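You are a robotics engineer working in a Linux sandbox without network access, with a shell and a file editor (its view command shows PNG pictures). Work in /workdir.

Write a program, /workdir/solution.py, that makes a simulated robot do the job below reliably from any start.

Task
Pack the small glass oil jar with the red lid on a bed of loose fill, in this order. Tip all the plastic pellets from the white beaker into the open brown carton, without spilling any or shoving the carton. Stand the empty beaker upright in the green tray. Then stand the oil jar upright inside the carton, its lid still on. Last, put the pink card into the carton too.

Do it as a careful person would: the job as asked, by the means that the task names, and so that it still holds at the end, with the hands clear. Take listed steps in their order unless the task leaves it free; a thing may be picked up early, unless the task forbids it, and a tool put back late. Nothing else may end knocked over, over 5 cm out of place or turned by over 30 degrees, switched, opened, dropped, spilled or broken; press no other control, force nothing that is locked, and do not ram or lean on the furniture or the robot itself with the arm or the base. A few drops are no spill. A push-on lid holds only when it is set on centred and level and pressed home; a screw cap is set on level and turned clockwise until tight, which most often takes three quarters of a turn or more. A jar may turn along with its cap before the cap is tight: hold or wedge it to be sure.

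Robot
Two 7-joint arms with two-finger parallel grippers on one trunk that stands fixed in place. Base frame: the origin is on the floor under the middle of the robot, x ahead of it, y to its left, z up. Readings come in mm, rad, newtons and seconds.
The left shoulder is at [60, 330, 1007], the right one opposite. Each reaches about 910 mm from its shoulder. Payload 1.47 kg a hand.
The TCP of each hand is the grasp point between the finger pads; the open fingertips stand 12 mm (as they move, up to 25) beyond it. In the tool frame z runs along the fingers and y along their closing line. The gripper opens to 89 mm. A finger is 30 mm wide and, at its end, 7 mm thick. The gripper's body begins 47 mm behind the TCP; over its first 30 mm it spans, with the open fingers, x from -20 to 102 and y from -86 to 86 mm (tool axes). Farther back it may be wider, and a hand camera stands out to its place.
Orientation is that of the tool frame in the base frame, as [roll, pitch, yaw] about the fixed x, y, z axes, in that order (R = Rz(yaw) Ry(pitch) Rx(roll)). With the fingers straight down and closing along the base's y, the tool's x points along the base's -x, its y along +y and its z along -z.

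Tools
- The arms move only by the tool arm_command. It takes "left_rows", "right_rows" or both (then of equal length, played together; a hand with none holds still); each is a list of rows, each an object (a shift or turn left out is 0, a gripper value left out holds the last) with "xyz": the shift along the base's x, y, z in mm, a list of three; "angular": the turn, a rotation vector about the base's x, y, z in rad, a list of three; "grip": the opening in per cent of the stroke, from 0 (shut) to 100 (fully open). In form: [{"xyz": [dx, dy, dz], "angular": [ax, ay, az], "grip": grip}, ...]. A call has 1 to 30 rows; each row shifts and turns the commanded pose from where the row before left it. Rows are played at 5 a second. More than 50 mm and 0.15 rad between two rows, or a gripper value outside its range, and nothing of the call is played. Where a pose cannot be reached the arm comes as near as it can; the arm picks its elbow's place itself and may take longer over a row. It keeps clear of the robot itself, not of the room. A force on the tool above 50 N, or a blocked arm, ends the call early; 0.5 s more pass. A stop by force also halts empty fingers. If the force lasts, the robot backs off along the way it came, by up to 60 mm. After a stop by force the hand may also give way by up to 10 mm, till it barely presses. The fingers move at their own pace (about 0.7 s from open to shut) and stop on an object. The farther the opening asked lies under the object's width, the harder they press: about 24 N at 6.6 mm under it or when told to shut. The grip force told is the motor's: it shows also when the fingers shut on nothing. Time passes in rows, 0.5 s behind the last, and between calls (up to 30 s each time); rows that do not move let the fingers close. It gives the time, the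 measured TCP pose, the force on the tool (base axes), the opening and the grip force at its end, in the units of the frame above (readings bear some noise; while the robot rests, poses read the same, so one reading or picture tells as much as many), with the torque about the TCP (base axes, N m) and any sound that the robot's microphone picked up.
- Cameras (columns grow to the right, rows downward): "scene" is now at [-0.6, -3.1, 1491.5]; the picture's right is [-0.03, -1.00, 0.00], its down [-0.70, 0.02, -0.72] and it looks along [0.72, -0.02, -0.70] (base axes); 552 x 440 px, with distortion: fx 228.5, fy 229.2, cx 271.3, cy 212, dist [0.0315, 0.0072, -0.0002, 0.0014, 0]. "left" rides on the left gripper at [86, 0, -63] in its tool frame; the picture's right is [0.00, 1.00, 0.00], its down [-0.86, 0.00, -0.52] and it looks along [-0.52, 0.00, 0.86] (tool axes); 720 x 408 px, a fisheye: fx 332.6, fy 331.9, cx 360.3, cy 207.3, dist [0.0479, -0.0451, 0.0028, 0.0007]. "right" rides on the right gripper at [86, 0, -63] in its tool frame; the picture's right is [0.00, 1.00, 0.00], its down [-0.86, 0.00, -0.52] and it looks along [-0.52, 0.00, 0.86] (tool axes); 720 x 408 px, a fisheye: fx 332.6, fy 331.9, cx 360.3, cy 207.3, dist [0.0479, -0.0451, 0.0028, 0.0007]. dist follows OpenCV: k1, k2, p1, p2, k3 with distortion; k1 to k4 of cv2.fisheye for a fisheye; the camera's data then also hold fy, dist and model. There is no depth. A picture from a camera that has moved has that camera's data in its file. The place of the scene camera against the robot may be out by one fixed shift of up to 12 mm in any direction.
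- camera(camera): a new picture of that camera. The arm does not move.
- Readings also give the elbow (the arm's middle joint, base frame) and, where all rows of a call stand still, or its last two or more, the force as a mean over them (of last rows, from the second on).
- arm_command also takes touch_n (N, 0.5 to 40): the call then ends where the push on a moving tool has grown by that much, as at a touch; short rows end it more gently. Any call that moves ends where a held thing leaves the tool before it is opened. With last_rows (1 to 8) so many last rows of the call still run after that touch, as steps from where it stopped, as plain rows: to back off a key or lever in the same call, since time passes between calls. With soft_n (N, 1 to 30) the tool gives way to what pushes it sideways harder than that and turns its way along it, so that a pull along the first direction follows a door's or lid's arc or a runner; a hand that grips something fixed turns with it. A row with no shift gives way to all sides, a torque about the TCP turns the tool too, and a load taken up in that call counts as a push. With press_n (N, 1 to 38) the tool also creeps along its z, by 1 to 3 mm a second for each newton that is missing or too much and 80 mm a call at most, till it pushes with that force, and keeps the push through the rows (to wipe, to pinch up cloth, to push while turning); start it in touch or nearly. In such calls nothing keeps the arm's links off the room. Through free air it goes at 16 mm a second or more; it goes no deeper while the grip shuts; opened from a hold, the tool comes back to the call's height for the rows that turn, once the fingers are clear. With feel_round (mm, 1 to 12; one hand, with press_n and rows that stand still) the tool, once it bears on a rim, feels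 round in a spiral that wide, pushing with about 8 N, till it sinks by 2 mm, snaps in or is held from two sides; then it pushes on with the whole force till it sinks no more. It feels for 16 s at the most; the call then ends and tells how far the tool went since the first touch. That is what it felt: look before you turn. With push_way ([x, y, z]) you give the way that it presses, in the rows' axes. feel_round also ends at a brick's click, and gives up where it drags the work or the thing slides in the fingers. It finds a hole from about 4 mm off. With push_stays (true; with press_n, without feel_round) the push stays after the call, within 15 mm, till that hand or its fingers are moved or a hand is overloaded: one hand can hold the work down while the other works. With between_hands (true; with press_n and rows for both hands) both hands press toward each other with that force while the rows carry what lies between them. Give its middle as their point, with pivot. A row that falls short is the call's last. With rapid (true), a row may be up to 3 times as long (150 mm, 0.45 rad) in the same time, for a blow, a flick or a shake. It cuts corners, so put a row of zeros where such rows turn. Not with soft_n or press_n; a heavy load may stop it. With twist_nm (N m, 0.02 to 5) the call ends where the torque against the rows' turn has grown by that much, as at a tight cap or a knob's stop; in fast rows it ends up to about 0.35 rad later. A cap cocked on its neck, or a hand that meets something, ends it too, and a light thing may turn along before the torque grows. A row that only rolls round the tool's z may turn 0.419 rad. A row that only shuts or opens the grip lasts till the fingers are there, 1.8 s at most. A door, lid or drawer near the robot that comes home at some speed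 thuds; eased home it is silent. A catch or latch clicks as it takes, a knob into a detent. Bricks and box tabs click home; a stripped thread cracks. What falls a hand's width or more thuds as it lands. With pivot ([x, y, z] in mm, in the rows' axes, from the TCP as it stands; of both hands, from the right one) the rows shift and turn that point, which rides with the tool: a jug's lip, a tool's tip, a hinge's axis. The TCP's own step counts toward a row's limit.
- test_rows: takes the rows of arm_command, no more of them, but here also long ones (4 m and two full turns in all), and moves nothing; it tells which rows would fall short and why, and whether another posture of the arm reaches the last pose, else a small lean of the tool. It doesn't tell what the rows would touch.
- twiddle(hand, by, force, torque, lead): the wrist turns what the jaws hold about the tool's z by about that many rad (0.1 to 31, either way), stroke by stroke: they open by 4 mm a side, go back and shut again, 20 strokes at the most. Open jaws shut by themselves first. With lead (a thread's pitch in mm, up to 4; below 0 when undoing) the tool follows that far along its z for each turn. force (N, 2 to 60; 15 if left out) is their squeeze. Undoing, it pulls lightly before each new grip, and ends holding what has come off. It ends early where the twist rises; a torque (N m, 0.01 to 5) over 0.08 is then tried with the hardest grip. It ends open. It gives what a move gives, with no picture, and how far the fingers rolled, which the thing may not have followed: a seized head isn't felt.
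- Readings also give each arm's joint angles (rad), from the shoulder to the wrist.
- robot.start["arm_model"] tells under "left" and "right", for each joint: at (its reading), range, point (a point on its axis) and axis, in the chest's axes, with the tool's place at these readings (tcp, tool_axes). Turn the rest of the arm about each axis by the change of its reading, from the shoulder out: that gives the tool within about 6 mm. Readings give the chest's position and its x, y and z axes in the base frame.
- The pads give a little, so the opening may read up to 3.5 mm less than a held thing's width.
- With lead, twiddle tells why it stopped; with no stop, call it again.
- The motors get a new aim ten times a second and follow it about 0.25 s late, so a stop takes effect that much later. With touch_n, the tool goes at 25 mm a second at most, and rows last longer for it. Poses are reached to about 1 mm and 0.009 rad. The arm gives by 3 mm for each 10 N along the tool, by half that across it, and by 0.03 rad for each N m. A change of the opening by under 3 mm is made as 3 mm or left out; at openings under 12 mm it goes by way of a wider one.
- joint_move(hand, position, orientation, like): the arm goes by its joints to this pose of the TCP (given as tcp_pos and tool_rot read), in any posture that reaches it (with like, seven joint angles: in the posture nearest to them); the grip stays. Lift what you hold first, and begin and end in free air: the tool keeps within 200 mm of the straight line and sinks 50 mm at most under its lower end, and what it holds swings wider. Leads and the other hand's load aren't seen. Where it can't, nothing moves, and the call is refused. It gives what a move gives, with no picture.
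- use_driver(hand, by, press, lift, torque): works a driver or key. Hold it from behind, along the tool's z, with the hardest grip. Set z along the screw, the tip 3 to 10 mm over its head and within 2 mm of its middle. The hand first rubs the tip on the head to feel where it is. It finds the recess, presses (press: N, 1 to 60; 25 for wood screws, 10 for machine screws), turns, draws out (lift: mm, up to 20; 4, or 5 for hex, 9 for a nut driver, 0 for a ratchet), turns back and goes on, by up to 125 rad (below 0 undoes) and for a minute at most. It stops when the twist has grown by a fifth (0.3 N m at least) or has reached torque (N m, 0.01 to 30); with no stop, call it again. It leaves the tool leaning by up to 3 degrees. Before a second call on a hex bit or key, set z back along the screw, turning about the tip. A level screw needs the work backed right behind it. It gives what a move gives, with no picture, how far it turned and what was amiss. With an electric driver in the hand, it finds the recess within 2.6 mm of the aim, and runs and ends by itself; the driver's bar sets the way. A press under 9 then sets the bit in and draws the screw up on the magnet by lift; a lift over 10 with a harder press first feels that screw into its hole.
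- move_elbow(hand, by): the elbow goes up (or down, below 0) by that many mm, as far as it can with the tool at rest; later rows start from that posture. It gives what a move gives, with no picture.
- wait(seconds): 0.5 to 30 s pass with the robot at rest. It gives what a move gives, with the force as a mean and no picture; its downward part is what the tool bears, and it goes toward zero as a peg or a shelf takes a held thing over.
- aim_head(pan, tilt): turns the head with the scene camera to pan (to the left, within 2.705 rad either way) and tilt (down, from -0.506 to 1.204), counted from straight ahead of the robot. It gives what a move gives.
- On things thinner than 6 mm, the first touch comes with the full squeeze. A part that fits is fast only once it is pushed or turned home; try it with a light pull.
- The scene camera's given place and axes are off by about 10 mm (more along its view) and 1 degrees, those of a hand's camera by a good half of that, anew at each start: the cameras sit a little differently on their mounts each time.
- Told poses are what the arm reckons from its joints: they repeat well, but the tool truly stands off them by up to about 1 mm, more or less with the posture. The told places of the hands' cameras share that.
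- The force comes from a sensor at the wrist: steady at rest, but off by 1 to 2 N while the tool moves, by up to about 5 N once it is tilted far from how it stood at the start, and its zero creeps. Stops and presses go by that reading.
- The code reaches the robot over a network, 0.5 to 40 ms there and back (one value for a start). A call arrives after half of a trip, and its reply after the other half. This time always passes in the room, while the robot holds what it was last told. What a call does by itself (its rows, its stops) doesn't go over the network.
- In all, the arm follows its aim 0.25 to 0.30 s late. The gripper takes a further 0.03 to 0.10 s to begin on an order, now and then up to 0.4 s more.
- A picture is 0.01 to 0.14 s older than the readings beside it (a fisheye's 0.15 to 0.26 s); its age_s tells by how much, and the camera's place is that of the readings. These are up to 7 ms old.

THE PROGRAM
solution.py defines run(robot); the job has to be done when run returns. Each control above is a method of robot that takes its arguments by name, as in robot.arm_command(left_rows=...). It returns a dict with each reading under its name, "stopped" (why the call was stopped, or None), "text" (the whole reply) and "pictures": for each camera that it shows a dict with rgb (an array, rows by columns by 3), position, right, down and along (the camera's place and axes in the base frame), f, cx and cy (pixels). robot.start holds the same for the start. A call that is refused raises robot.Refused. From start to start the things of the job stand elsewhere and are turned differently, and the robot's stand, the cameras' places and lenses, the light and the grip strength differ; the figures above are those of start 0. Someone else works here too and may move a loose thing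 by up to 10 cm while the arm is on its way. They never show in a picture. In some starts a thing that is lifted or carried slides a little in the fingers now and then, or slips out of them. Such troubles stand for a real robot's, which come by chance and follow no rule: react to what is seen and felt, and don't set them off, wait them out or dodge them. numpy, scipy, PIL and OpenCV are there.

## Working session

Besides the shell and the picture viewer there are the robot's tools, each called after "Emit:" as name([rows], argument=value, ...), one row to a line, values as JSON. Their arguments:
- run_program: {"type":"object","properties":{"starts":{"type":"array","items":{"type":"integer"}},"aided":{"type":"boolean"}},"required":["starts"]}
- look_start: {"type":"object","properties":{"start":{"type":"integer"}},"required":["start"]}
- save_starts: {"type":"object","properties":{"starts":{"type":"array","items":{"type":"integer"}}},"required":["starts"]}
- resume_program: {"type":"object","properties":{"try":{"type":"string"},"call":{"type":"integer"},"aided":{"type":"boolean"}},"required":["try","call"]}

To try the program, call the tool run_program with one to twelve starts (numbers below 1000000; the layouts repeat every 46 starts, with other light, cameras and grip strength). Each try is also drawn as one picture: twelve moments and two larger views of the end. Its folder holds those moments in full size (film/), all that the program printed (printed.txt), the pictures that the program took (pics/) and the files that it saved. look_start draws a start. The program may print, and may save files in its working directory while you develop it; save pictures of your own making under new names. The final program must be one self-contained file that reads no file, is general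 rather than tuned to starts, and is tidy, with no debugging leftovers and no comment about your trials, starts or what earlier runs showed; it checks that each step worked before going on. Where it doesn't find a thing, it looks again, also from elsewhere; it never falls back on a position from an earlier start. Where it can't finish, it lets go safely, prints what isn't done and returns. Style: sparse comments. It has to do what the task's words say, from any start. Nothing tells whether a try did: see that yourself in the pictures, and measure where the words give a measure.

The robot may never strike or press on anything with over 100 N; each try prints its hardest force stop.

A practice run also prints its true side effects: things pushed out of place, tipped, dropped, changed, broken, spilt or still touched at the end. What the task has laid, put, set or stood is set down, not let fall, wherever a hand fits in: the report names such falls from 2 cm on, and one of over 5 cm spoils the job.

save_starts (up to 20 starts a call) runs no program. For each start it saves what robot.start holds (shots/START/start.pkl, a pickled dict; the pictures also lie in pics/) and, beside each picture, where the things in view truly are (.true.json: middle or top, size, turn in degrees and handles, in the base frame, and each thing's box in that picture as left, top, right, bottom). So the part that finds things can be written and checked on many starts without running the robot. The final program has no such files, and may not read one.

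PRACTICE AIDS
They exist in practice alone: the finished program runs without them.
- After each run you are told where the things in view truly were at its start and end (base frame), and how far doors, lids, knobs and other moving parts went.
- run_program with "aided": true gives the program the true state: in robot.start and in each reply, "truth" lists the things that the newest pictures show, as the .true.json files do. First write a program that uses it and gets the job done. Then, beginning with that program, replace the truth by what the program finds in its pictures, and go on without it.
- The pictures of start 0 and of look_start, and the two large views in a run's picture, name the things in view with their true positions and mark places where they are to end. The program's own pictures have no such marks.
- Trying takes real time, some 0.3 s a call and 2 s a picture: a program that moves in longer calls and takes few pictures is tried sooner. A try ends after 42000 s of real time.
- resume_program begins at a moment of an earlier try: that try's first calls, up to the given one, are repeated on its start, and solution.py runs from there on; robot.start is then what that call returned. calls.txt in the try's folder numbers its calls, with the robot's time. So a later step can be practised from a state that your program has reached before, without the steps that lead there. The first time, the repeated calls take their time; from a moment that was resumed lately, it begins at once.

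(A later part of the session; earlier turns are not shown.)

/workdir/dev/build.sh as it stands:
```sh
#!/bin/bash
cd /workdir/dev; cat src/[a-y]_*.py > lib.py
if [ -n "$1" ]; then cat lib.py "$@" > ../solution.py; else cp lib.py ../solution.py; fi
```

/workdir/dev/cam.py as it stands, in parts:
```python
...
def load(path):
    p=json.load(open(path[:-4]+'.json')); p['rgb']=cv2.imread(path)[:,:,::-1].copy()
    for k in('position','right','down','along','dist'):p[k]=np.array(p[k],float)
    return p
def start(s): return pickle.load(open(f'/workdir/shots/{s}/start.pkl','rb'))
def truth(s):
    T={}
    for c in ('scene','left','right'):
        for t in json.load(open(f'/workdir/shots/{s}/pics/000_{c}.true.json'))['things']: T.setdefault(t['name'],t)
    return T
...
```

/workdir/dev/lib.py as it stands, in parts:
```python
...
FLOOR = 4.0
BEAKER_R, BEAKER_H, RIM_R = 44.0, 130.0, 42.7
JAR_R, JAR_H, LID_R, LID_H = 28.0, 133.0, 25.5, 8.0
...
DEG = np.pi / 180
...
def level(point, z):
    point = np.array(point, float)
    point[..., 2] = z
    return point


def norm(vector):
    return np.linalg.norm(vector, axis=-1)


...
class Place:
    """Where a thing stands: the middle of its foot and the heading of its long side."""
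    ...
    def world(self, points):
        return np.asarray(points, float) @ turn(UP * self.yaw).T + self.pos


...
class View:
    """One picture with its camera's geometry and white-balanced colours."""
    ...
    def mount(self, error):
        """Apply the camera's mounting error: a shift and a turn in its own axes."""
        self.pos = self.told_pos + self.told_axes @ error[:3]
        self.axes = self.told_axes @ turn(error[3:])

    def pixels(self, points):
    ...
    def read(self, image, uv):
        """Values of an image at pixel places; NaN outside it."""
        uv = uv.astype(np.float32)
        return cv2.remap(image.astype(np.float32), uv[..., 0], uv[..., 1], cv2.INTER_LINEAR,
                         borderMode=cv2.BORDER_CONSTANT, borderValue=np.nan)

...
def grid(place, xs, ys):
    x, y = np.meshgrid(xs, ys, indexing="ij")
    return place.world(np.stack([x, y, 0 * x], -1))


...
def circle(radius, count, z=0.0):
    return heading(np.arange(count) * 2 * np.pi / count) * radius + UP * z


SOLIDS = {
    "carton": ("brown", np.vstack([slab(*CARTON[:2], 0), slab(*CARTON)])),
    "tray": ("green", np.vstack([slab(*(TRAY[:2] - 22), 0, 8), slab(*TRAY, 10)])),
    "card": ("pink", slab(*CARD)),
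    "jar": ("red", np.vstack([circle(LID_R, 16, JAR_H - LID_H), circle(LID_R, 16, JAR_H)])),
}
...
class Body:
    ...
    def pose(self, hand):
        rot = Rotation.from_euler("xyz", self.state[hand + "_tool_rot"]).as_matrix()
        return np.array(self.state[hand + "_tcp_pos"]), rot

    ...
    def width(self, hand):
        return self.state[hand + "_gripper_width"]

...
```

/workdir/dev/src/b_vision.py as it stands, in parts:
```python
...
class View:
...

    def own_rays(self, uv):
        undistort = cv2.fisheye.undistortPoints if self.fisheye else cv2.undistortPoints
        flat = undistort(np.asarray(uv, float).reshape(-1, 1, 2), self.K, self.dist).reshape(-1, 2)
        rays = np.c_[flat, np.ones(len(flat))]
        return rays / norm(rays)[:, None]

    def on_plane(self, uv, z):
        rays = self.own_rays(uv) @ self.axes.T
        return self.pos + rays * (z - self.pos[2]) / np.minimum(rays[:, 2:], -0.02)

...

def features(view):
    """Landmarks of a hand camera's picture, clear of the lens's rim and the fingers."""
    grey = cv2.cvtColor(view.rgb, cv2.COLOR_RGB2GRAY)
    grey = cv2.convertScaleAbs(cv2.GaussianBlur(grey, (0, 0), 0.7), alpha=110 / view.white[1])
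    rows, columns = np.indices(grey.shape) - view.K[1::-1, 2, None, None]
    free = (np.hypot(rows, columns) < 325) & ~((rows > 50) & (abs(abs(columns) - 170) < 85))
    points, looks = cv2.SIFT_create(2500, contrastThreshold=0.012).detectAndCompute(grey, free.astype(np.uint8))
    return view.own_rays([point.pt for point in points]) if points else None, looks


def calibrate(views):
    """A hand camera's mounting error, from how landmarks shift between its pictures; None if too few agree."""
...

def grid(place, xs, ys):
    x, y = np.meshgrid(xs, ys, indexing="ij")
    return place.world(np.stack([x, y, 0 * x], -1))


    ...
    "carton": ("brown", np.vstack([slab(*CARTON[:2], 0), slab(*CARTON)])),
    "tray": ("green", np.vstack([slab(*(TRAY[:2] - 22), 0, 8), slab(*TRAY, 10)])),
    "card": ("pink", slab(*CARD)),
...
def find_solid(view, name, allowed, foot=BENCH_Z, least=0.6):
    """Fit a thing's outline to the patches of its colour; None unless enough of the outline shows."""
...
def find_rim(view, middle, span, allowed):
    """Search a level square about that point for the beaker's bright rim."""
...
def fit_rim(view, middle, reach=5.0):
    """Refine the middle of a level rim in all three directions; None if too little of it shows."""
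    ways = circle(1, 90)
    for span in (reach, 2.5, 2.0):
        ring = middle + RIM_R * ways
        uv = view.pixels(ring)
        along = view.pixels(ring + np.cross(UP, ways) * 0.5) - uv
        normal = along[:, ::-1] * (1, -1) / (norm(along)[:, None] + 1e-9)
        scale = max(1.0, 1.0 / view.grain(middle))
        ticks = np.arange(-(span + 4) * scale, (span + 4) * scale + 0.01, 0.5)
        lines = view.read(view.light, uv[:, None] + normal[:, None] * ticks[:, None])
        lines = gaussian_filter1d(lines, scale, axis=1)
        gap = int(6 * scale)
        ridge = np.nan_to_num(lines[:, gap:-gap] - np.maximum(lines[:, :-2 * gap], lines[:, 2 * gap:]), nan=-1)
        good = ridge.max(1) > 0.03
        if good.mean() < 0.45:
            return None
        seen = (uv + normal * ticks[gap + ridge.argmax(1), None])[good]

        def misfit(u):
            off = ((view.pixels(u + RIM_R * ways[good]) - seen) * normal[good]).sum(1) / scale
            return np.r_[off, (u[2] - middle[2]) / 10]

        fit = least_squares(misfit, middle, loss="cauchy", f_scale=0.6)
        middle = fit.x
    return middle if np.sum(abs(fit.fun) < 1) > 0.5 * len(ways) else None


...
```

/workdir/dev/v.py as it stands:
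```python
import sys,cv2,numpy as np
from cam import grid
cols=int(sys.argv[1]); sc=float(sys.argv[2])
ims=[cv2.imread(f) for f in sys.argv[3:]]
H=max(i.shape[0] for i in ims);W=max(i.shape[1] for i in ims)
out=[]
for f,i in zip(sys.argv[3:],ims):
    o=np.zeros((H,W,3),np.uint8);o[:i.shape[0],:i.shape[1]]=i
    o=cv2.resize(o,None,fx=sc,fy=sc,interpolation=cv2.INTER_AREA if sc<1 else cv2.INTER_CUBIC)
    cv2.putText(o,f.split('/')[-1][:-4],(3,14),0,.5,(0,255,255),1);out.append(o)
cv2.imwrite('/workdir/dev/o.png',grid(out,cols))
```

```bash
cd /workdir/dev; python v.py 2 1.0 ../shots/1/pics/000_right.png ../shots/2/pics/000_right.png ../shots/3/pics/000_left.png ../shots/7/pics/000_right.png ../runs/009_start4/pics/05[1-7]_right.png ../runs/009_start11/pics/01*_left.png; ls ../runs/009_start4/pics ../runs/009_start11/pics; ls ../shots/1 ../shots/1/pics
```

```text
../runs/009_start11/pics:
000_left.json
000_left.png
000_right.json
000_right.png
000_scene.json
000_scene.png
005_left.json
005_left.png
010_left.json
010_left.png
016_left.json
016_left.png
020_left.json
020_left.png
022_left.json
022_left.png
041_right.json
041_right.png
043_right.json
043_right.png
050_right.json
050_right.png
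053_right.json
053_right.png
056_right.json
056_right.png
057_scene.json
057_scene.png

../runs/009_start4/pics:
000_left.json
000_left.png
000_right.json
000_right.png
000_scene.json
000_scene.png
005_left.json
005_left.png
010_left.json
010_left.png
016_left.json
016_left.png
020_left.json
020_left.png
022_left.json
022_left.png
041_right.json
041_right.png
043_right.json
043_right.png
049_right.json
049_right.png
053_right.json
053_right.png
055_right.json
055_right.png
056_scene.json
056_scene.png
../shots/1:
pics
start.pkl

../shots/1/pics:
000_left.json
000_left.png
000_left.true.json
000_right.json
000_right.png
000_right.true.json
000_scene.json
000_scene.png
000_scene.true.json
```

View /workdir/dev/o.png

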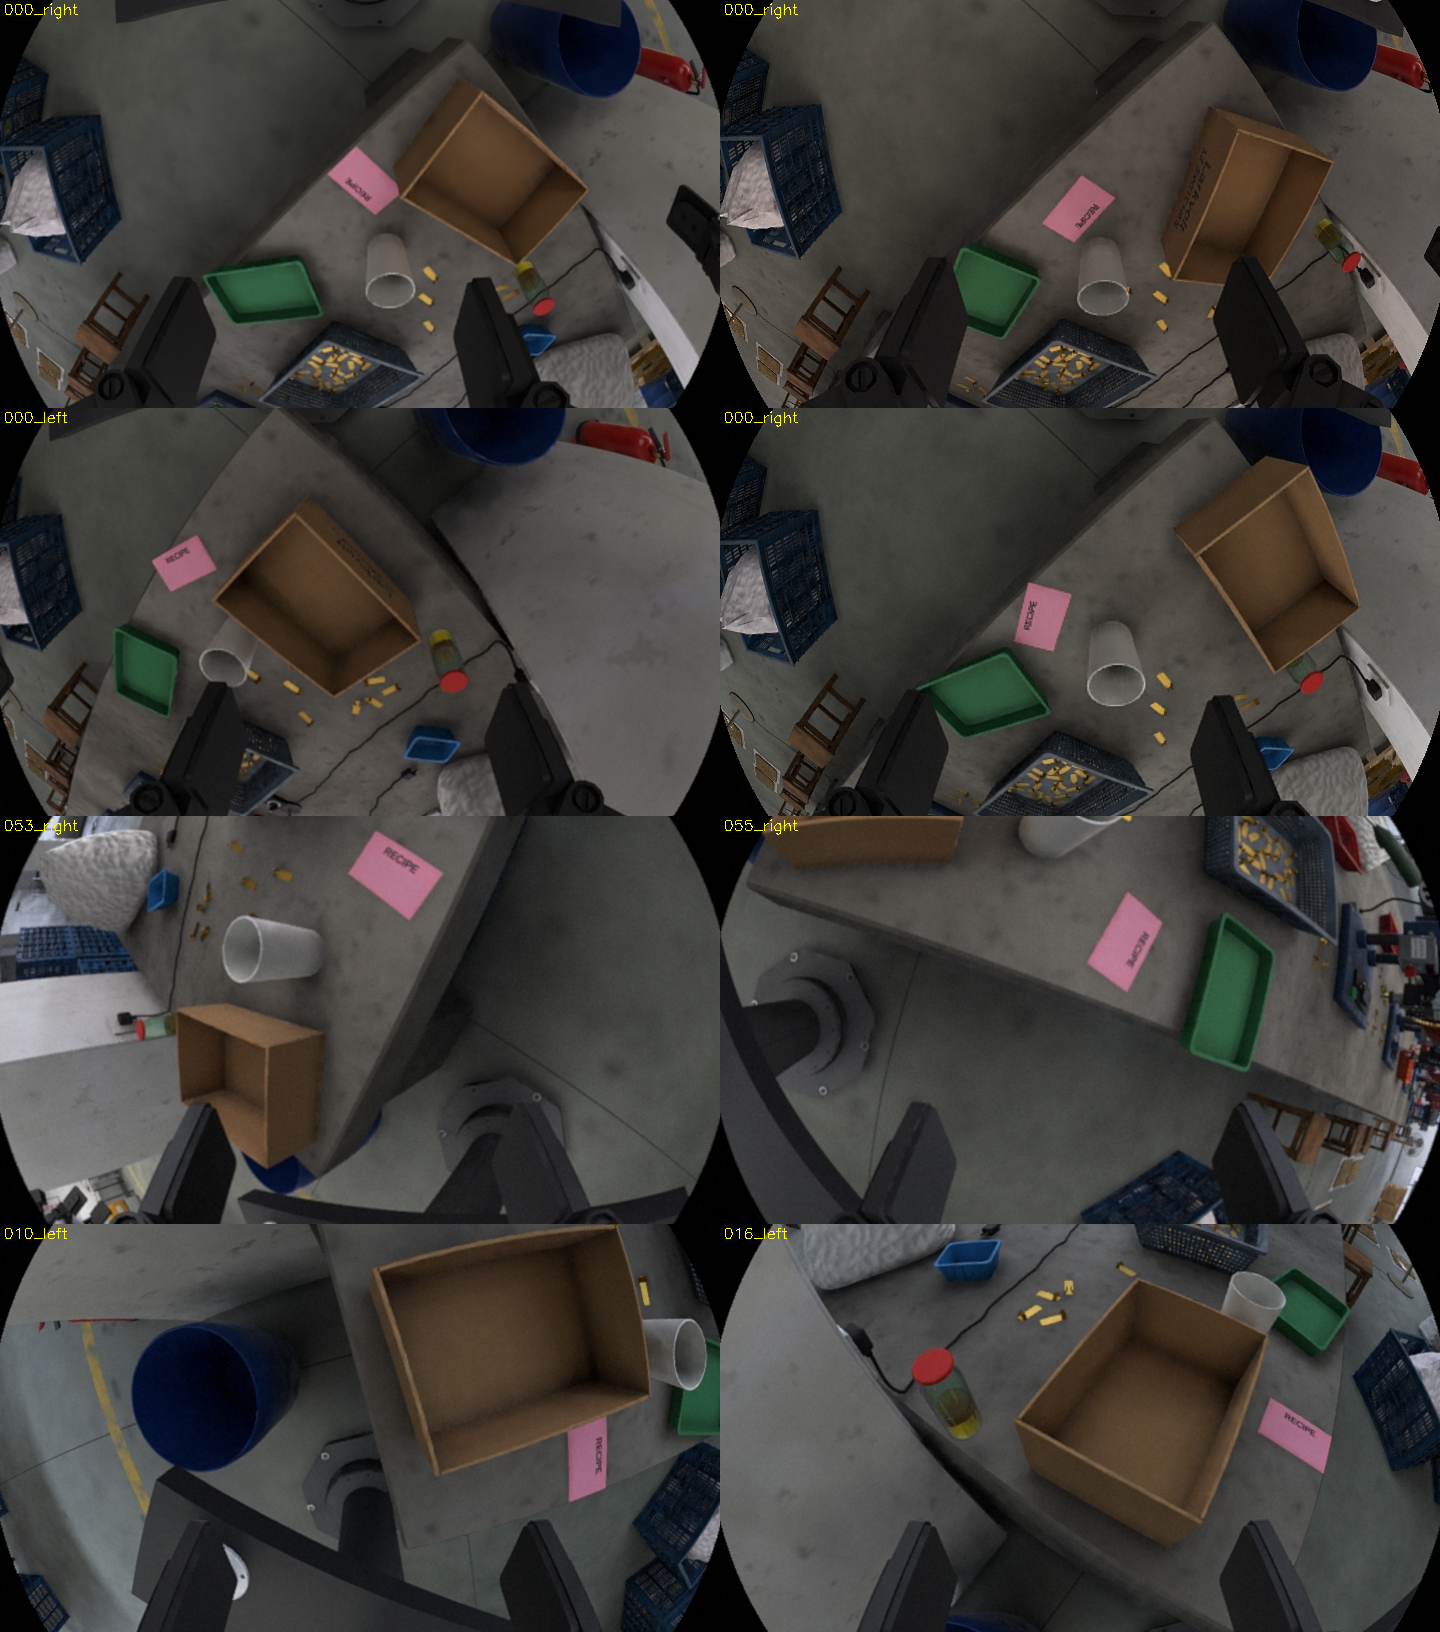

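```bash
cd /workdir/dev; cat > t11.py <<'E'
from lib import *;import cam,glob
ims=[]
for s,h in ((0,'right'),(11,'left')):
    fs=sorted(glob.glob(f'../runs/009_start{s}/pics/*{h}.png'))
    P=[cam.load(f) for f in fs]
    m=np.mean([np.log(p['rgb']+5.) for p in P],0)
    im=np.clip((m-2.5)/2.2*255,0,255).astype(np.uint8)[240:408,100:640]
    im=cv2.resize(im,None,fx=3,fy=3,interpolation=cv2.INTER_CUBIC)
    ims.append(im[:,:,::-1])
cv2.imwrite('o.png',np.vstack(ims))
E
python t11.py
```

```text
(no output)
```

View /workdir/dev/o.png

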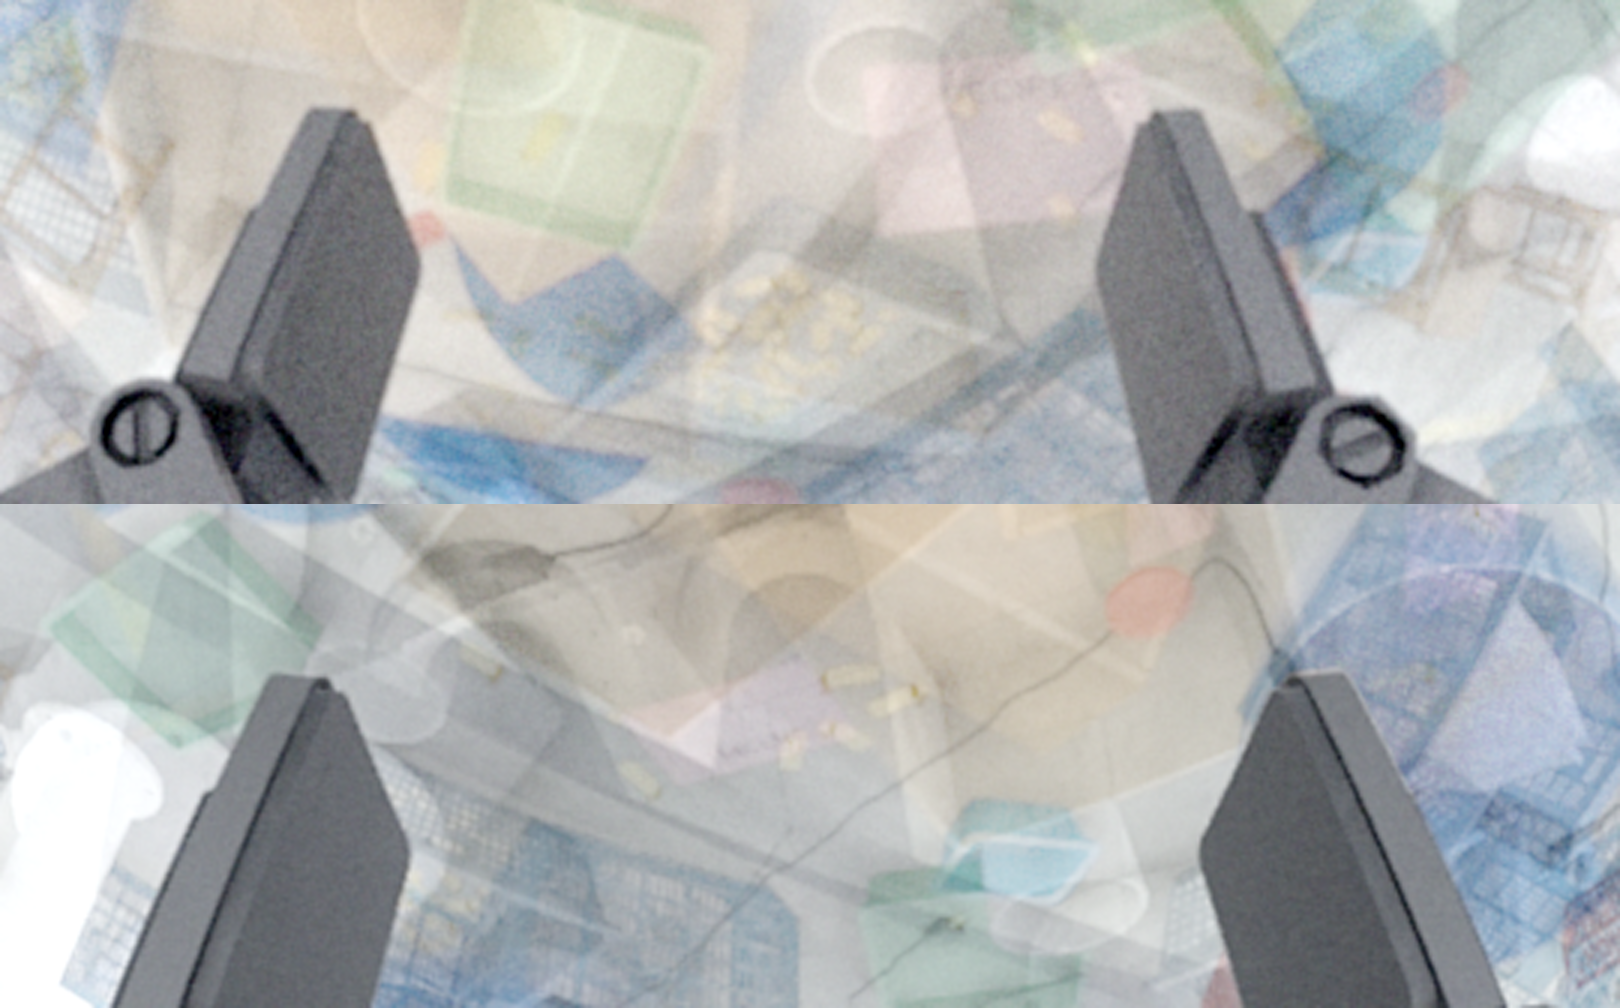

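```bash
cd /workdir/dev; cat > t12.py <<'E'
from lib import *;import cam,time,pickle
np.set_printoptions(precision=2,suppress=True,linewidth=200)
# segments (x,y-half,z)
def edges(p):
    return np.array([[(p[0],p[1],-6),(p[0],p[1],p[2]-1.5)],
                     [(p[0],p[1]-0.7,p[2]),(p[0],p[1]-3.5,p[2])],
                     [(10,p[3],p[4]),(-11,p[3],p[4])],
                     [(p[5],p[3],p[4]-2),(p[5],p[3],-18)],
                     [(p[6],p[7],-11),(p[6],p[7],-24)]],float)
CN=[12,5,12,14,8]
def model(p,half):
    E=edges(p)+[0,half,0];P=[];T=[]
    for side in (1,-1):
        for (a,b),n in zip(E*[1,side,1],CN):
            P.append(np.linspace(a,b,n));T.append(np.tile((b-a)/norm(b-a)*side,(n,1)))
    return np.vstack(P),np.vstack(T)
p0=np.array([15.5,7,12,0,10.5,-14,15.5,8.])
def prep(s,h):
    d=cam.start(s);v=View(d['pictures'][h]);rot=Rotation.from_euler('xyz',d[h+'_tool_rot']).as_matrix();pos=np.array(d[h+'_tcp_pos'])
    return v,pos,rot,d[h+'_gripper_width']/2
usual=np.array([4,4,4,.006,.006,.006])
def fit(v,pos,rot,half,p):
    P,T=model(p,half);P=pos+P@rot.T;T=T@rot.T
    v.mount(np.zeros(6))
    a=v.pixels(P+T*.5)-v.pixels(P);n=a[:,::-1]*(-1,1)/norm(a)[:,None]
    t=np.arange(-14,14.1,1.);S=np.stack(np.meshgrid(t,t,t[::2]),-1).reshape(-1,3)
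    uv=v.pixels(P-(S@v.axes.T)[:,None])
    rise=np.nan_to_num(v.read(v.light,uv+2.5*n)-v.read(v.light,uv-2.5*n))
    sc=np.tanh(rise/.25).mean(1);e=np.r_[S[sc.argmax()],0,0,0]
    for span in (5,2.5,2):
        v.mount(e);uv=v.pixels(P);ticks=np.arange(-span,span+.01,.1)
        L=uv[:,None]+n[:,None]*ticks[:,None]
        lin=np.exp(v.light)
        r=np.nan_to_num(v.read(lin,L+n[:,None])-v.read(lin,L-n[:,None]))
        r=gaussian_filter1d(r,5,axis=1,mode='nearest')
        k=r.argmax(1);good=(r.max(1)>0.04)&(k>0)&(k<len(ticks)-1);seen=uv+n*ticks[k,None]
        def mis(u):
            v.mount(u);return np.r_[((v.pixels(P)-seen)*n).sum(1)[good],u/usual*0.7]
        f=least_squares(mis,e,x_scale=usual,loss='cauchy',f_scale=.7);e=f.x
    v.mount(e)
    return e,sc.max(),seen,n,good,f.fun
if __name__=='__main__':
    import sys
    ims=[];p=p0
    D=[prep(s,h) for s in range(52) for h in('left','right')]
    for it in range(3):
        F=[fit(*d,p) for d in D]
        E=np.array([f[0] for f in F]);print('mean',E.mean(0)*[1,1,1,1e3,1e3,1e3],'sd',E.std(0)*[1,1,1,1e3,1e3,1e3],'score',np.percentile([f[1] for f in F],[0,10,50]),'res',np.median([np.median(abs(f[5])) for f in F]))
        E0=E-E.mean(0)
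        def mis(p):
            o=[]
            for (v,pos,rot,half),f,e in zip(D,F,E0):
                v.mount(e);P,_=model(p,half);o.append(((v.pixels(pos+P@rot.T)-f[2])*f[3]).sum(1)[f[4]])
            return np.r_[np.concatenate(o),(p-p0)*2]
        p=least_squares(mis,p,loss='cauchy',f_scale=1.).x;print(p)
    pickle.dump((p,E),open('fing.pkl','wb'))
    for (v,pos,rot,half),f in list(zip(D,F))[:104:13]:
        v.mount(f[0]);im=cv2.resize(np.clip(v.rgb[230:408,100:640]*2.,0,255).astype(np.uint8),None,fx=1.6,fy=1.6)
        for q in v.pixels(pos+model(p,half)[0]@rot.T): cv2.circle(im,(int((q[0]-99.5)*1.6),int((q[1]-229.5)*1.6)),1,(255,255,0),-1)
        ims.append(im[:,:,::-1])
    cv2.imwrite('o.png',cam.grid(ims,2))
E
time python t12.py
```

```text
mean [  0.66  -3.04   0.72 -26.35  -0.18   2.02] sd [ 4.55  4.1   6.68 19.58 10.72  7.88] score [0.37 0.5  0.63] res 0.35139167003937455
[ 15.46   6.83  11.31  -0.35  10.76 -14.78  15.98   6.52]
mean [ 0.61 -0.08  0.89 -1.42  0.79  2.3 ] sd [3.71 3.47 7.11 7.24 7.38 5.95] score [0.45 0.55 0.7 ] res 0.23266897640921813
[ 15.52   6.71  10.7   -0.72  10.37 -14.07  16.72   5.84]
mean [ 0.27 -0.08  1.08 -0.63  2.65  0.62] sd [3.48 3.38 7.1  6.69 6.58 7.07] score [0.44 0.56 0.71] res 0.2985057156179798
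[ 15.83   6.53   9.75  -0.96   9.97 -13.44  18.62   4.54]
real	0m44.057s
user	0m44.782s
sys	0m4.363s
```

View /workdir/dev/o.png

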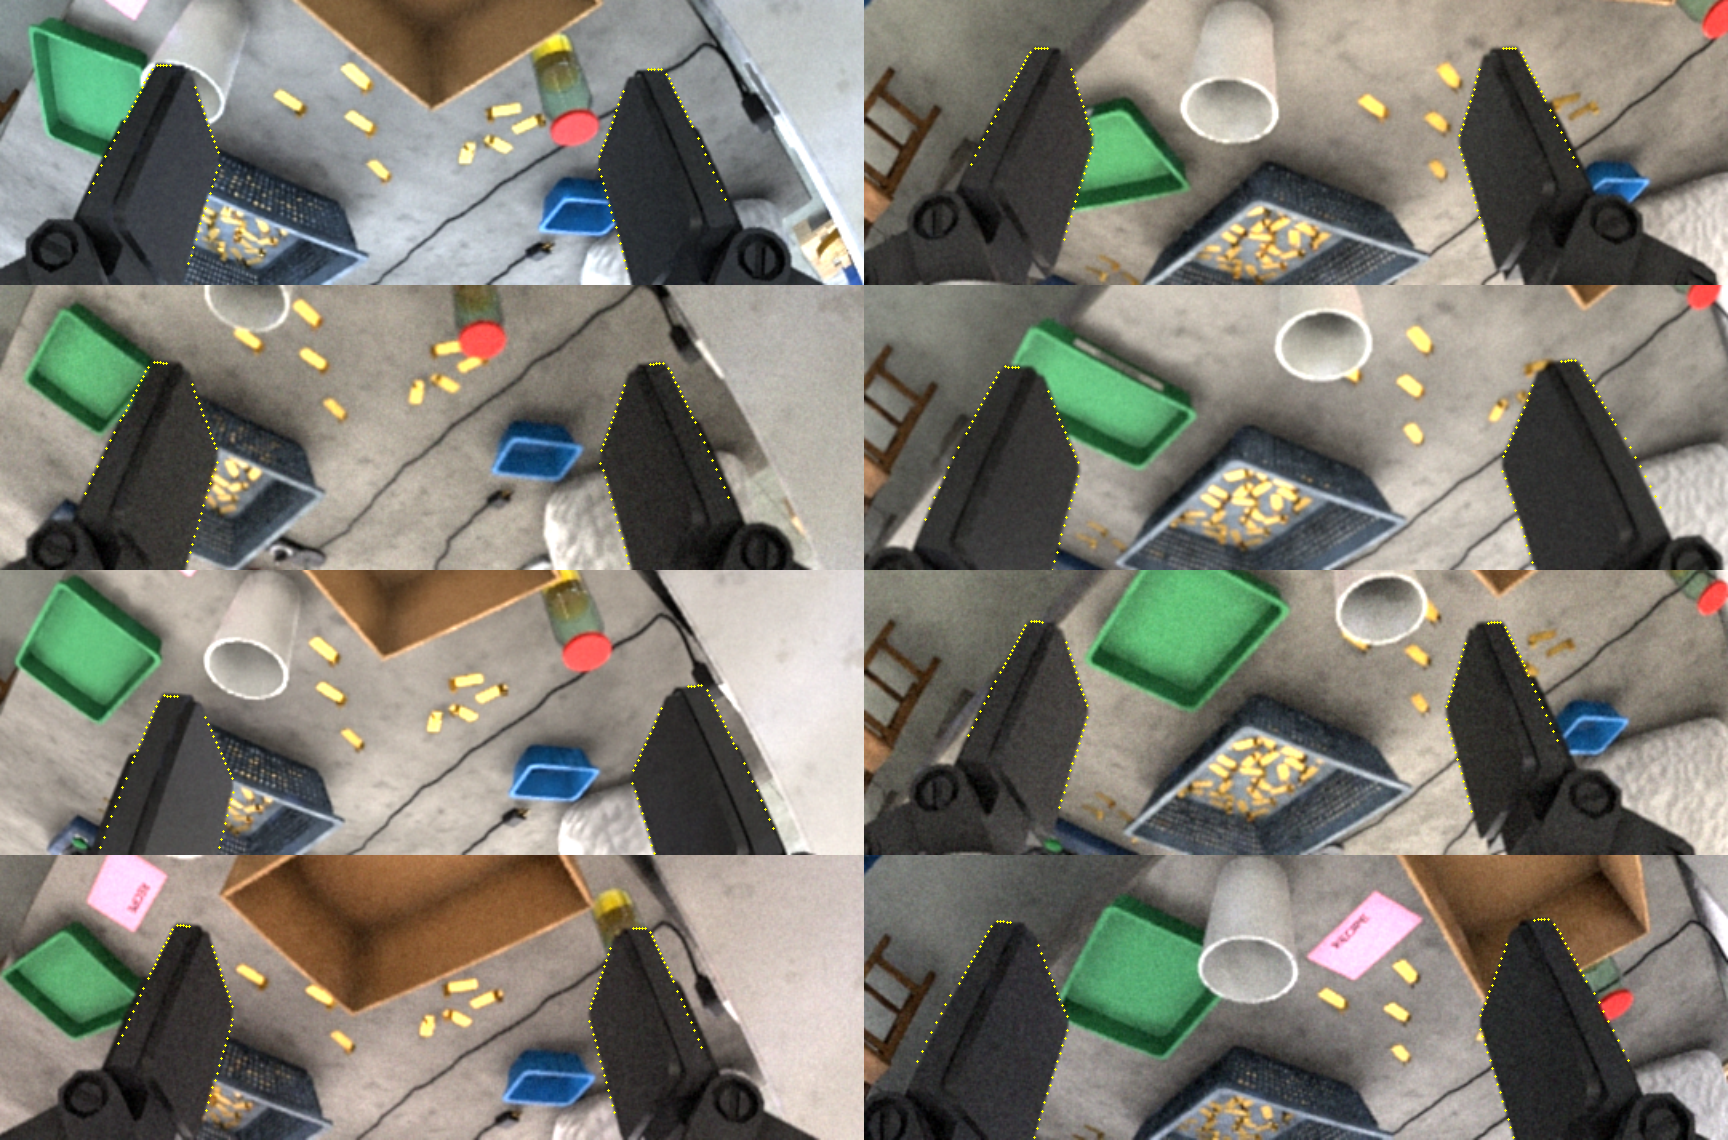

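```bash
cd /workdir/dev; cat > t13.py <<'E'
from t12 import *
from scipy.sparse import lil_matrix
N={'carton':('packing carton',60),'tray':('tray',20),'card':('lot card',1),'jar':('oil jar',130),'beaker':('pellet beaker',130)}
p=np.array([15.52,6.71,10.7,-0.72,10.37,-14.07,16.72,5.84])
def things(v,T):
    o={}
    for n,(nm,hh) in N.items():
        c=level(T[nm]['centre'],720+hh)
        if n=='beaker':
            m,sc=find_rim(v,c,25,lambda p:p[...,0]>0)
            f=fit_rim(v,m) if sc>0.02 else None
            if f is not None:o[n]=(c,f)
        else:
            f=find_solid(v,n,lambda p:norm((p-c)[:2])<150,least=0.85)
            if f is not None:o[n]=(c,level(f.pos,c[2]))
    return o
if __name__=='__main__':
    D=[];F=[];O=[]
    for s in range(52):
        for h in('left','right'):
            d=prep(s,h);f=fit(*d,p);o=things(d[0],cam.truth(s))
            D.append(d);F.append(f);O.append({n:(c,d[0].pixels(m),m) for n,(c,m) in o.items()})
    for n in N:
        e=np.array([o[n][2]-o[n][0] for o in O if n in o]);print(n,len(e),e.mean(0),e.std(0))
    def one(p,e,i):
        v,pos,rot,half=D[i];f=F[i];v.mount(e);P,_=model(p,half)
        return np.concatenate([((v.pixels(pos+P@rot.T)-f[2])*f[3]).sum(1)[f[4]]]+[(v.pixels(c)-uv)*2 for c,uv,_ in O[i].values()]+[e/[3.5,3.5,7,.006,.006,.006]*.5])
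    x0=np.r_[p,np.ravel([f[0] for f in F])]
    ls=[len(one(p,F[i][0],i)) for i in range(len(D))];J=lil_matrix((sum(ls)+8,len(x0)),dtype=int);J[:,:8]=1;a=0
    for i,l in enumerate(ls):J[a:a+l,8+6*i:14+6*i]=1;a+=l
    r=least_squares(lambda x:np.r_[np.concatenate([one(x[:8],x[8+6*i:14+6*i],i) for i in range(len(D))]),(x[:8]-p0)*[5,1,1,1,1,1,5,1]],x0,jac_sparsity=J,x_scale=np.r_[np.ones(8),np.tile(usual,len(D))],loss='soft_l1',f_scale=.5,max_nfev=40)
    E=r.x[8:].reshape(-1,6);print(r.x[:8]);print(E.mean(0)*[1,1,1,1e3,1e3,1e3],E.std(0)*[1,1,1,1e3,1e3,1e3])
    pickle.dump((r.x[:8],E),open('fing.pkl','wb'))
    E2=np.array([fit(*d,r.x[:8])[0] for d in D]);print('fingers only - joint',(E2-E).mean(0)*[1,1,1,1e3,1e3,1e3],(E2-E).std(0)*[1,1,1,1e3,1e3,1e3])
E
time python t13.py
```

```text
carton 101 [-0.51  1.13  0.  ] [3.01 4.8  0.  ]
tray 46 [-7.33  3.61  0.  ] [5.63 5.21 0.  ]
card 90 [-1.24  0.94  0.  ] [4.02 3.88 0.  ]
jar 91 [0.42 0.75 0.  ] [4.95 7.33 0.  ]
beaker 92 [-3.7   0.31  0.37] [5.49 4.19 5.9 ]
[ 16.07   6.89   9.43  -0.09  10.42 -14.23  13.88   8.37]
[ 0.35 -0.34 -0.3  -2.76  1.33 -0.66] [3.65 3.33 7.1  5.97 5.83 6.28]
fingers only - joint [0.03 0.13 0.03 1.42 0.35 0.37] [0.62 0.49 0.67 4.34 3.61 2.55]
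real	1m7.264s
user	1m8.787s
sys	0m4.119s
```

```bash
cd /workdir/dev; python - <<'E'
import re
s=open('src/b_vision.py').read()
a=s.index('def features(view):');b=s.index('def grid(place')
new='''def calibrate(view, pos, rot, width):
    """A hand camera's mounting error, from where it shows the open fingers; None if they don't show well."""
    runs = [np.linspace(*ends, 11) for ends in np.array(FINGER_EDGES) + (0, width / 2, 0)]
    edge = np.vstack([run * (1, side, 1) for side in (1, -1) for run in runs]) @ rot.T + pos
    way = np.vstack([np.gradient(run, axis=0) * (side, 1, side) for side in (1, -1) for run in runs]) @ rot.T
    view.mount(np.zeros(6))
    outward = view.normals(edge, way)
    ticks = np.arange(-14, 14.1)
    shifts = np.stack(np.meshgrid(ticks, ticks, 1.6 * ticks), -1).reshape(-1, 3)
    uv = view.pixels(edge - (shifts @ view.axes.T)[:, None])
    rise = view.read(view.light, uv + 2.5 * outward) - view.read(view.light, uv - 2.5 * outward)
    error = np.r_[shifts[np.tanh(np.nan_to_num(rise) / 0.25).mean(1).argmax()], 0, 0, 0]
    usual = np.array([5, 5, 10, 0.008, 0.008, 0.008])
    for span in (5, 2.5, 2):
        view.mount(error)
        lines = view.pixels(edge)[:, None] + outward[:, None] * np.arange(-span, span + 0.01, 0.1)[:, None]
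        outer, inner = (np.exp(view.read(view.light, lines + side * outward[:, None])) for side in (1, -1))
        rise = gaussian_filter1d(np.nan_to_num(outer - inner), 5, axis=1, mode="nearest")
        peak = rise.argmax(1)
        good = (rise.max(1) > 0.04) & (peak % (rise.shape[1] - 1) > 0)
        seen = lines[np.arange(len(peak)), peak]

        def misfit(u):
            view.mount(u)
            return np.r_[((view.pixels(edge) - seen) * outward).sum(1)[good], u / usual]

        fit = least_squares(misfit, error, x_scale=usual, loss="cauchy", f_scale=0.7)
        error = fit.x
    return error if np.sum(abs(fit.fun) < 0.8) > 0.5 * len(edge) else None


'''
s=s[:a]+new+s[b:]
s=s.replace('''    def own_rays(self, uv):
        undistort = cv2.fisheye.undistortPoints if self.fisheye else cv2.undistortPoints
        flat = undistort(np.asarray(uv, float).reshape(-1, 1, 2), self.K, self.dist).reshape(-1, 2)
        rays = np.c_[flat, np.ones(len(flat))]
        return rays / norm(rays)[:, None]

    def on_plane(self, uv, z):
        rays = self.own_rays(uv) @ self.axes.T
''','''    def normals(self, points, ways):
        """The picture's unit normals to lines that run these ways through these points."""
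        along = self.pixels(points + 0.2 * ways) - self.pixels(points)
        return along[:, ::-1] * (-1, 1) / (norm(along)[:, None] + 1e-9)

    def on_plane(self, uv, z):
        undistort = cv2.fisheye.undistortPoints if self.fisheye else cv2.undistortPoints
        flat = undistort(np.asarray(uv, float).reshape(-1, 1, 2), self.K, self.dist).reshape(-1, 2)
        rays = np.c_[flat, np.ones(len(flat))] @ self.axes.T
''')
s=s.replace('''        along = view.pixels(ring + np.cross(UP, ways) * 0.5) - uv
        normal = along[:, ::-1] * (1, -1) / (norm(along)[:, None] + 1e-9)
''','''        normal = view.normals(ring, np.cross(UP, ways))
''')
open('src/b_vision.py','w').write(s)
s=open('src/a_head.py').read()
s=s.replace('''
UP = np''','''
# The edges of a finger that its hand's camera sees, in tool axes; y counts from the pad.
FINGER_EDGES = [((16.1, 6.9, -6), (16.1, 6.9, 8)), ((16.1, 6.2, 9.4), (16.1, 3.4, 9.4)),
                ((10, -0.1, 10.4), (-11, -0.1, 10.4)), ((-14.2, -0.1, 8.4), (-14.2, -0.1, -18)),
                ((13.9, 8.4, -24), (13.9, 8.4, -11))]

UP = np''')
open('src/a_head.py','w').write(s)
E
./build.sh; cat > t14.py <<'E'
from lib import *;import cam,pickle,time,glob
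np.set_printoptions(precision=2,suppress=True,linewidth=200)
p,E=pickle.load(open('fing.pkl','rb'));R=[];t=time.time()
for s in range(52):
    d=cam.start(s)
    for k,h in enumerate(('left','right')):
        v=View(d['pictures'][h]);e=calibrate(v,np.array(d[h+'_tcp_pos']),Rotation.from_euler('xyz',d[h+'_tool_rot']).as_matrix(),d[h+'_gripper_width'])
        if e is None:print(s,h,'none');continue
        R.append((e-E[2*s+k])*[1,1,1,1e3,1e3,1e3])
R=np.array(R);print(R.mean(0),R.std(0),abs(R).max(0),time.time()-t)
E
python t14.py
```

```text
[ 0.08  4.21 -1.34 42.69 -0.05 -0.17] [ 1.39  2.72  1.26 26.74 10.5   3.91] [  3.99  11.72   4.64 104.44  31.48  18.77] 27.357895374298096
```

```bash
cd /workdir/dev; sed -i 's/\[(p\[6\],p\[7\],-11),(p\[6\],p\[7\],-24)\]/[(p[6],p[7],-24),(p[6],p[7],-11)]/' t12.py; sed -i 's/^p=np.array(\[15.52.*/p=np.array([16.07,6.89,9.43,-0.09,10.42,-14.23,15.5,8.3])/' t13.py; python t13.py; python - <<'E'
import pickle
p,E=pickle.load(open('/workdir/dev/fing.pkl','rb'))
s=open('/workdir/dev/t13.py').read()
import re
s=re.sub(r'\np=np.array\(.*',f'\np=np.array({p.round(2).tolist()})',s)
open('/workdir/dev/t13.py','w').write(s)
E
python t13.py
```

```text
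carton 99 [-1.44  0.6   0.  ] [5.24 3.66 0.  ]
tray 45 [-6.94  1.23  0.  ] [8.41 9.59 0.  ]
card 90 [-1.6  0.5  0. ] [6.75 6.33 0.  ]
jar 90 [0.34 2.58 0.  ] [ 7.46 15.64  0.  ]
beaker 91 [-4.35 -0.13  0.59] [6.19 5.09 7.52]
[ 16.15   6.52   8.67  -0.39   9.7  -13.96  13.56   9.45]
[ 0.26  0.47 -0.35  0.41  2.32 -0.85] [ 3.09  2.93  7.4  10.69  9.05  6.6 ]
fingers only - joint [ 0.09  0.03  0.11 -0.21 -0.2   0.48] [0.9  0.42 0.7  3.   4.59 1.92]
carton 102 [-0.43  0.69  0.  ] [4.14 3.19 0.  ]
tray 46 [-5.43  1.3   0.  ] [6.66 6.39 0.  ]
card 90 [-0.36  0.1   0.  ] [5.14 3.6  0.  ]
jar 91 [1.4  1.07 0.  ] [5.78 5.28 0.  ]
beaker 92 [-3.34  0.18  1.23] [6.11 4.94 6.98]
[ 16.04   6.62   8.51  -0.2    9.7  -14.34   7.84  13.76]
[ 0.43  0.4  -0.4  -1.84  1.33 -0.69] [3.71 3.26 7.07 6.1  5.77 6.27]
fingers only - joint [-0.01  0.04 -0.08  0.65  0.12  0.37] [0.53 0.38 0.4  3.1  3.83 1.97]
```

```bash
cd /workdir/dev; for i in 1 2; do python - <<'E'
import pickle
p,E=pickle.load(open('/workdir/dev/fing.pkl','rb'))
s=open('/workdir/dev/t13.py').read()
import re
s=re.sub(r'\np=np.array\(.*',f'\np=np.array({p.round(2).tolist()})',s).replace('[5,1,1,1,1,1,5,1]','[5,1,1,1,1,1,.3,.3]')
open('/workdir/dev/t13.py','w').write(s)
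E
python t13.py; done
```

```text
carton 102 [0.16 0.6  0.  ] [2.26 3.17 0.  ]
tray 46 [-4.11  0.94  0.  ] [2.88 3.76 0.  ]
card 90 [-0.   -0.34  0.  ] [2.01 2.71 0.  ]
jar 92 [1.56 0.76 0.  ] [2.5  3.73 0.  ]
beaker 92 [-3.31  0.01  2.08] [5.24 4.07 5.06]
[ 15.47   7.14   9.45   0.21  10.57 -15.13   8.1   13.67]
[ 0.42  0.11 -0.35 -2.37  1.34 -0.71] [3.72 3.31 7.11 6.24 5.83 6.13]
fingers only - joint [ 0.01  0.17 -0.03  1.58  0.21  0.23] [0.45 0.35 0.49 3.55 3.41 1.49]
carton 102 [-0.35  0.42  0.  ] [1.81 1.45 0.  ]
tray 46 [-4.91  1.4   0.  ] [3.18 3.27 0.  ]
card 90 [-0.42 -0.33  0.  ] [1.92 1.91 0.  ]
jar 93 [1.09 0.76 0.  ] [2.64 3.5  0.  ]
beaker 92 [-3.5   0.05  1.74] [5.33 4.01 5.13]
[ 15.25   7.3    9.7    0.36  10.85 -15.47   7.61  14.03]
[ 0.43  0.11 -0.28 -2.37  1.34 -0.83] [3.76 3.33 7.15 6.19 5.82 6.23]
fingers only - joint [-0.02  0.15 -0.06  1.63  0.33  0.33] [0.38 0.3  0.15 3.12 2.78 1.06]
```

```bash
cd /workdir/dev; python - <<'E'
s=open('src/a_head.py').read()
a=s.index('FINGER_EDGES');b=s.index('\nUP = np')
s=s[:a]+'''FINGER_EDGES = [((15.25, 7.3, -6), (15.25, 7.3, 8)), ((15.25, 6.6, 9.7), (15.25, 3.8, 9.7)),
                ((10, 0.36, 10.85), (-11, 0.36, 10.85)), ((-15.47, 0.36, 8.8), (-15.47, 0.36, -18)),
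                ((7.61, 14.03, -24), (7.61, 14.03, -11))]
'''+s[b:]
open('src/a_head.py','w').write(s)
E
./build.sh; python t14.py; cat > t15.py <<'E'
import lib;from lib import *;import cam,pickle,time,glob
np.set_printoptions(precision=2,suppress=True,linewidth=200)
V=[]
for s in (0,4,11,17):
    d=cam.start(s);T=cam.truth(s)
    for h in ('left','right'):
        v=View(d['pictures'][h]);e=calibrate(v,np.array(d[h+'_tcp_pos']),Rotation.from_euler('xyz',d[h+'_tool_rot']).as_matrix(),d[h+'_gripper_width'])
        for f in sorted(glob.glob(f'../runs/009_start{s}/pics/*{h}.png')):
            w=View(cam.load(f),v.white);w.mount(e);V.append((w,T))
for R in (42.7,43.2,43.7):
    lib.RIM_R=R;E=[]
    for v,T in V:
        c=level(T['pellet beaker']['centre'],850)
        if norm(c-v.pos)>400:continue
        m,sc=find_rim(v,c,25,lambda p:p[...,0]>0)
        f=fit_rim(v,m) if sc>0.02 else None
        if f is not None:u=(c-v.pos)/norm(c-v.pos);E.append(np.r_[f-c,(f-c)@u/norm(c-v.pos)*100,m-c])
    print(R,len(E),np.mean(E,0),np.std(E,0))
ims=[]
for v,T in V:
    t=T['tray'];pl=Place(level(t['centre'],720),t['yaw']*DEG);uv=v.pixels(pl.world(SOLIDS['tray'][1]))
    if uv.min()>10 and uv[:,0].max()<710 and uv[:,1].max()<400 and norm(pl.pos-v.pos)<520:
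        x,y=np.clip(uv.mean(0).astype(int)-100,0,(520,208));im=cv2.resize(np.clip(v.rgb[y:y+200,x:x+200]*1.8,0,255).astype(np.uint8),None,fx=2.5,fy=2.5,interpolation=cv2.INTER_CUBIC)
        for q in uv:cv2.circle(im,(int((q[0]-x+.5)*2.5),int((q[1]-y+.5)*2.5)),2,(255,255,0),-1)
        ims.append(im[:,:,::-1])
cv2.imwrite('o.png',cam.grid(ims[:6],3))
E
python t15.py
```

```text
[-0.1   0.19 -0.19  1.8   0.69  0.29] [0.54 0.38 0.87 3.27 2.93 1.31] [ 3.69  1.92  8.57 18.13  8.81  4.22] 23.636557579040527
42.7 13 [-1.67 -2.24  3.18 -1.29  0.08 -0.69  0.  ] [2.07 1.25 1.6  0.33 1.77 1.43 0.  ]
43.2 13 [ 0.05 -0.69 -0.14 -0.12  0.08 -0.85  0.  ] [1.39 0.67 1.63 0.35 1.98 1.51 0.  ]
43.7 13 [ 1.79  0.79 -3.42  1.03 -0.15 -0.85  0.  ] [1.27 1.02 1.65 0.35 1.92 1.61 0.  ]
```

View /workdir/dev/o.png

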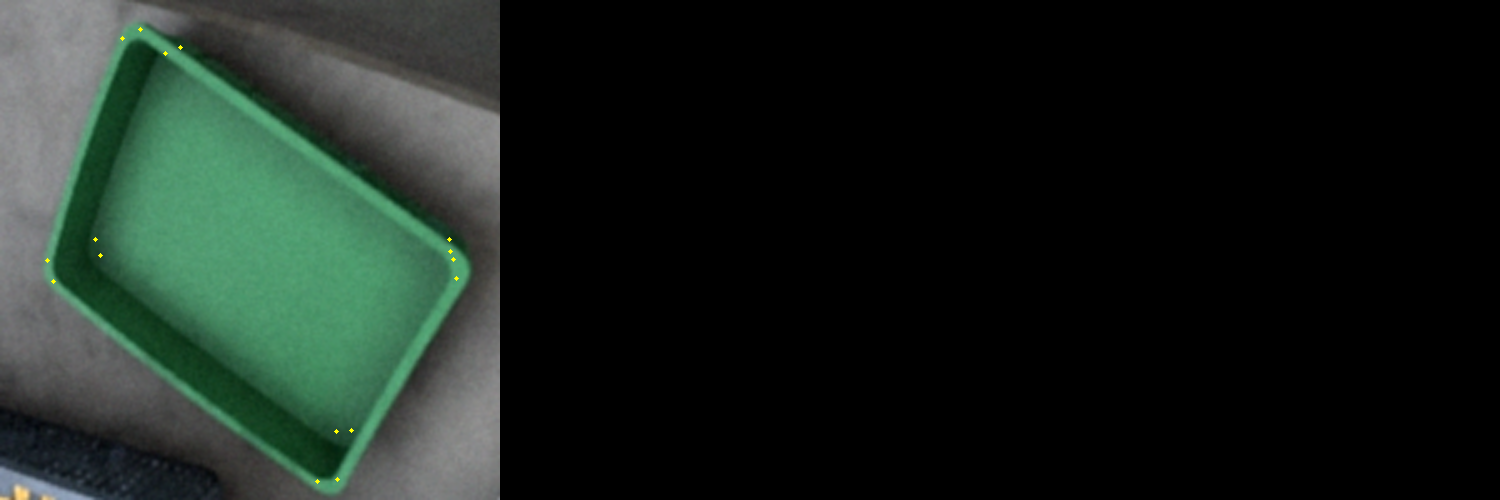

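```bash
cd /workdir/dev; sed -i 's/130.0, 42.7/130.0, 43.2/' src/a_head.py; sed -i 's/slab(\*(TRAY\[:2\] - 22), 0, 8), slab(\*TRAY, 10)/slab(*(TRAY[:2] - 8), 0, 6), slab(*TRAY, 6)/' src/b_vision.py; ./build.sh; cat > t14.py <<'E'
from lib import *;import cam,pickle,time,glob
np.set_printoptions(precision=2,suppress=True,linewidth=200)
p,E=pickle.load(open('fing.pkl','rb'));R=[];t=time.time();TR=[]
for s in range(52):
    d=cam.start(s);T=cam.truth(s)
    for k,h in enumerate(('left','right')):
        v=View(d['pictures'][h]);e=calibrate(v,np.array(d[h+'_tcp_pos']),Rotation.from_euler('xyz',d[h+'_tool_rot']).as_matrix(),d[h+'_gripper_width'])
        if e is None:print(s,h,'none');continue
        R.append((e-E[2*s+k])*[1,1,1,1e3,1e3,1e3])
        if norm(R[-1][:3])>1.5:print(s,h,R[-1],E[2*s+k]*[1,1,1,1e3,1e3,1e3])
        v.mount(e);c=np.array(T['tray']['centre']);f=find_solid(v,'tray',lambda p:norm((p-c)[:2])<150)
        if f:TR.append((f.pos-c)[:2])
R=np.array(R);print(R.mean(0),R.std(0),abs(R).max(0),time.time()-t);print(len(TR),np.mean(TR,0),np.std(TR,0))
E
python t14.py
```

```text
21 left [-0.24  1.66 -2.52  2.55  1.21 -1.69] [ 6.73 -3.53 -4.83 -5.66  2.11  3.07]
23 right [-3.69 -1.18 -8.57  1.93  2.72  2.12] [  5.9    1.59 -13.43  -5.67   1.48  -3.05]
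33 left [ 0.77  1.92 -0.73 18.13 -5.21  1.48] [ 0.53 -0.58 -9.56  5.01  3.22 -1.46]
[-0.1   0.19 -0.19  1.8   0.69  0.29] [0.54 0.38 0.87 3.27 2.93 1.31] [ 3.69  1.92  8.57 18.13  8.81  4.22] 28.160852909088135
94 [-0.42 -0.5 ] [3.41 2.86]
```

```bash
cd /workdir/dev; cat > t16.py <<'E'
from lib import *;import cam
ims=[]
for s,h in ((21,'left'),(23,'right'),(33,'left')):
    d=cam.start(s);v=View(d['pictures'][h]);pos,rot=np.array(d[h+'_tcp_pos']),Rotation.from_euler('xyz',d[h+'_tool_rot']).as_matrix()
    e=calibrate(v,pos,rot,d[h+'_gripper_width']);v.mount(e)
    runs = [np.linspace(*ends, 11) for ends in np.array(FINGER_EDGES) + (0, 44.4, 0)]
    edge = np.vstack([run * (1, side, 1) for side in (1, -1) for run in runs]) @ rot.T + pos
    im=cv2.resize(np.clip(v.rgb[230:408,100:640]*2.5,0,255).astype(np.uint8),None,fx=2,fy=2)
    for q in v.pixels(edge): cv2.circle(im,(int((q[0]-99.5)*2),int((q[1]-229.5)*2)),1,(255,255,0),-1)
    ims.append(im[:,:,::-1])
cv2.imwrite('o.png',cam.grid(ims,1))
E
python t16.py
```

```text
(no output)
```

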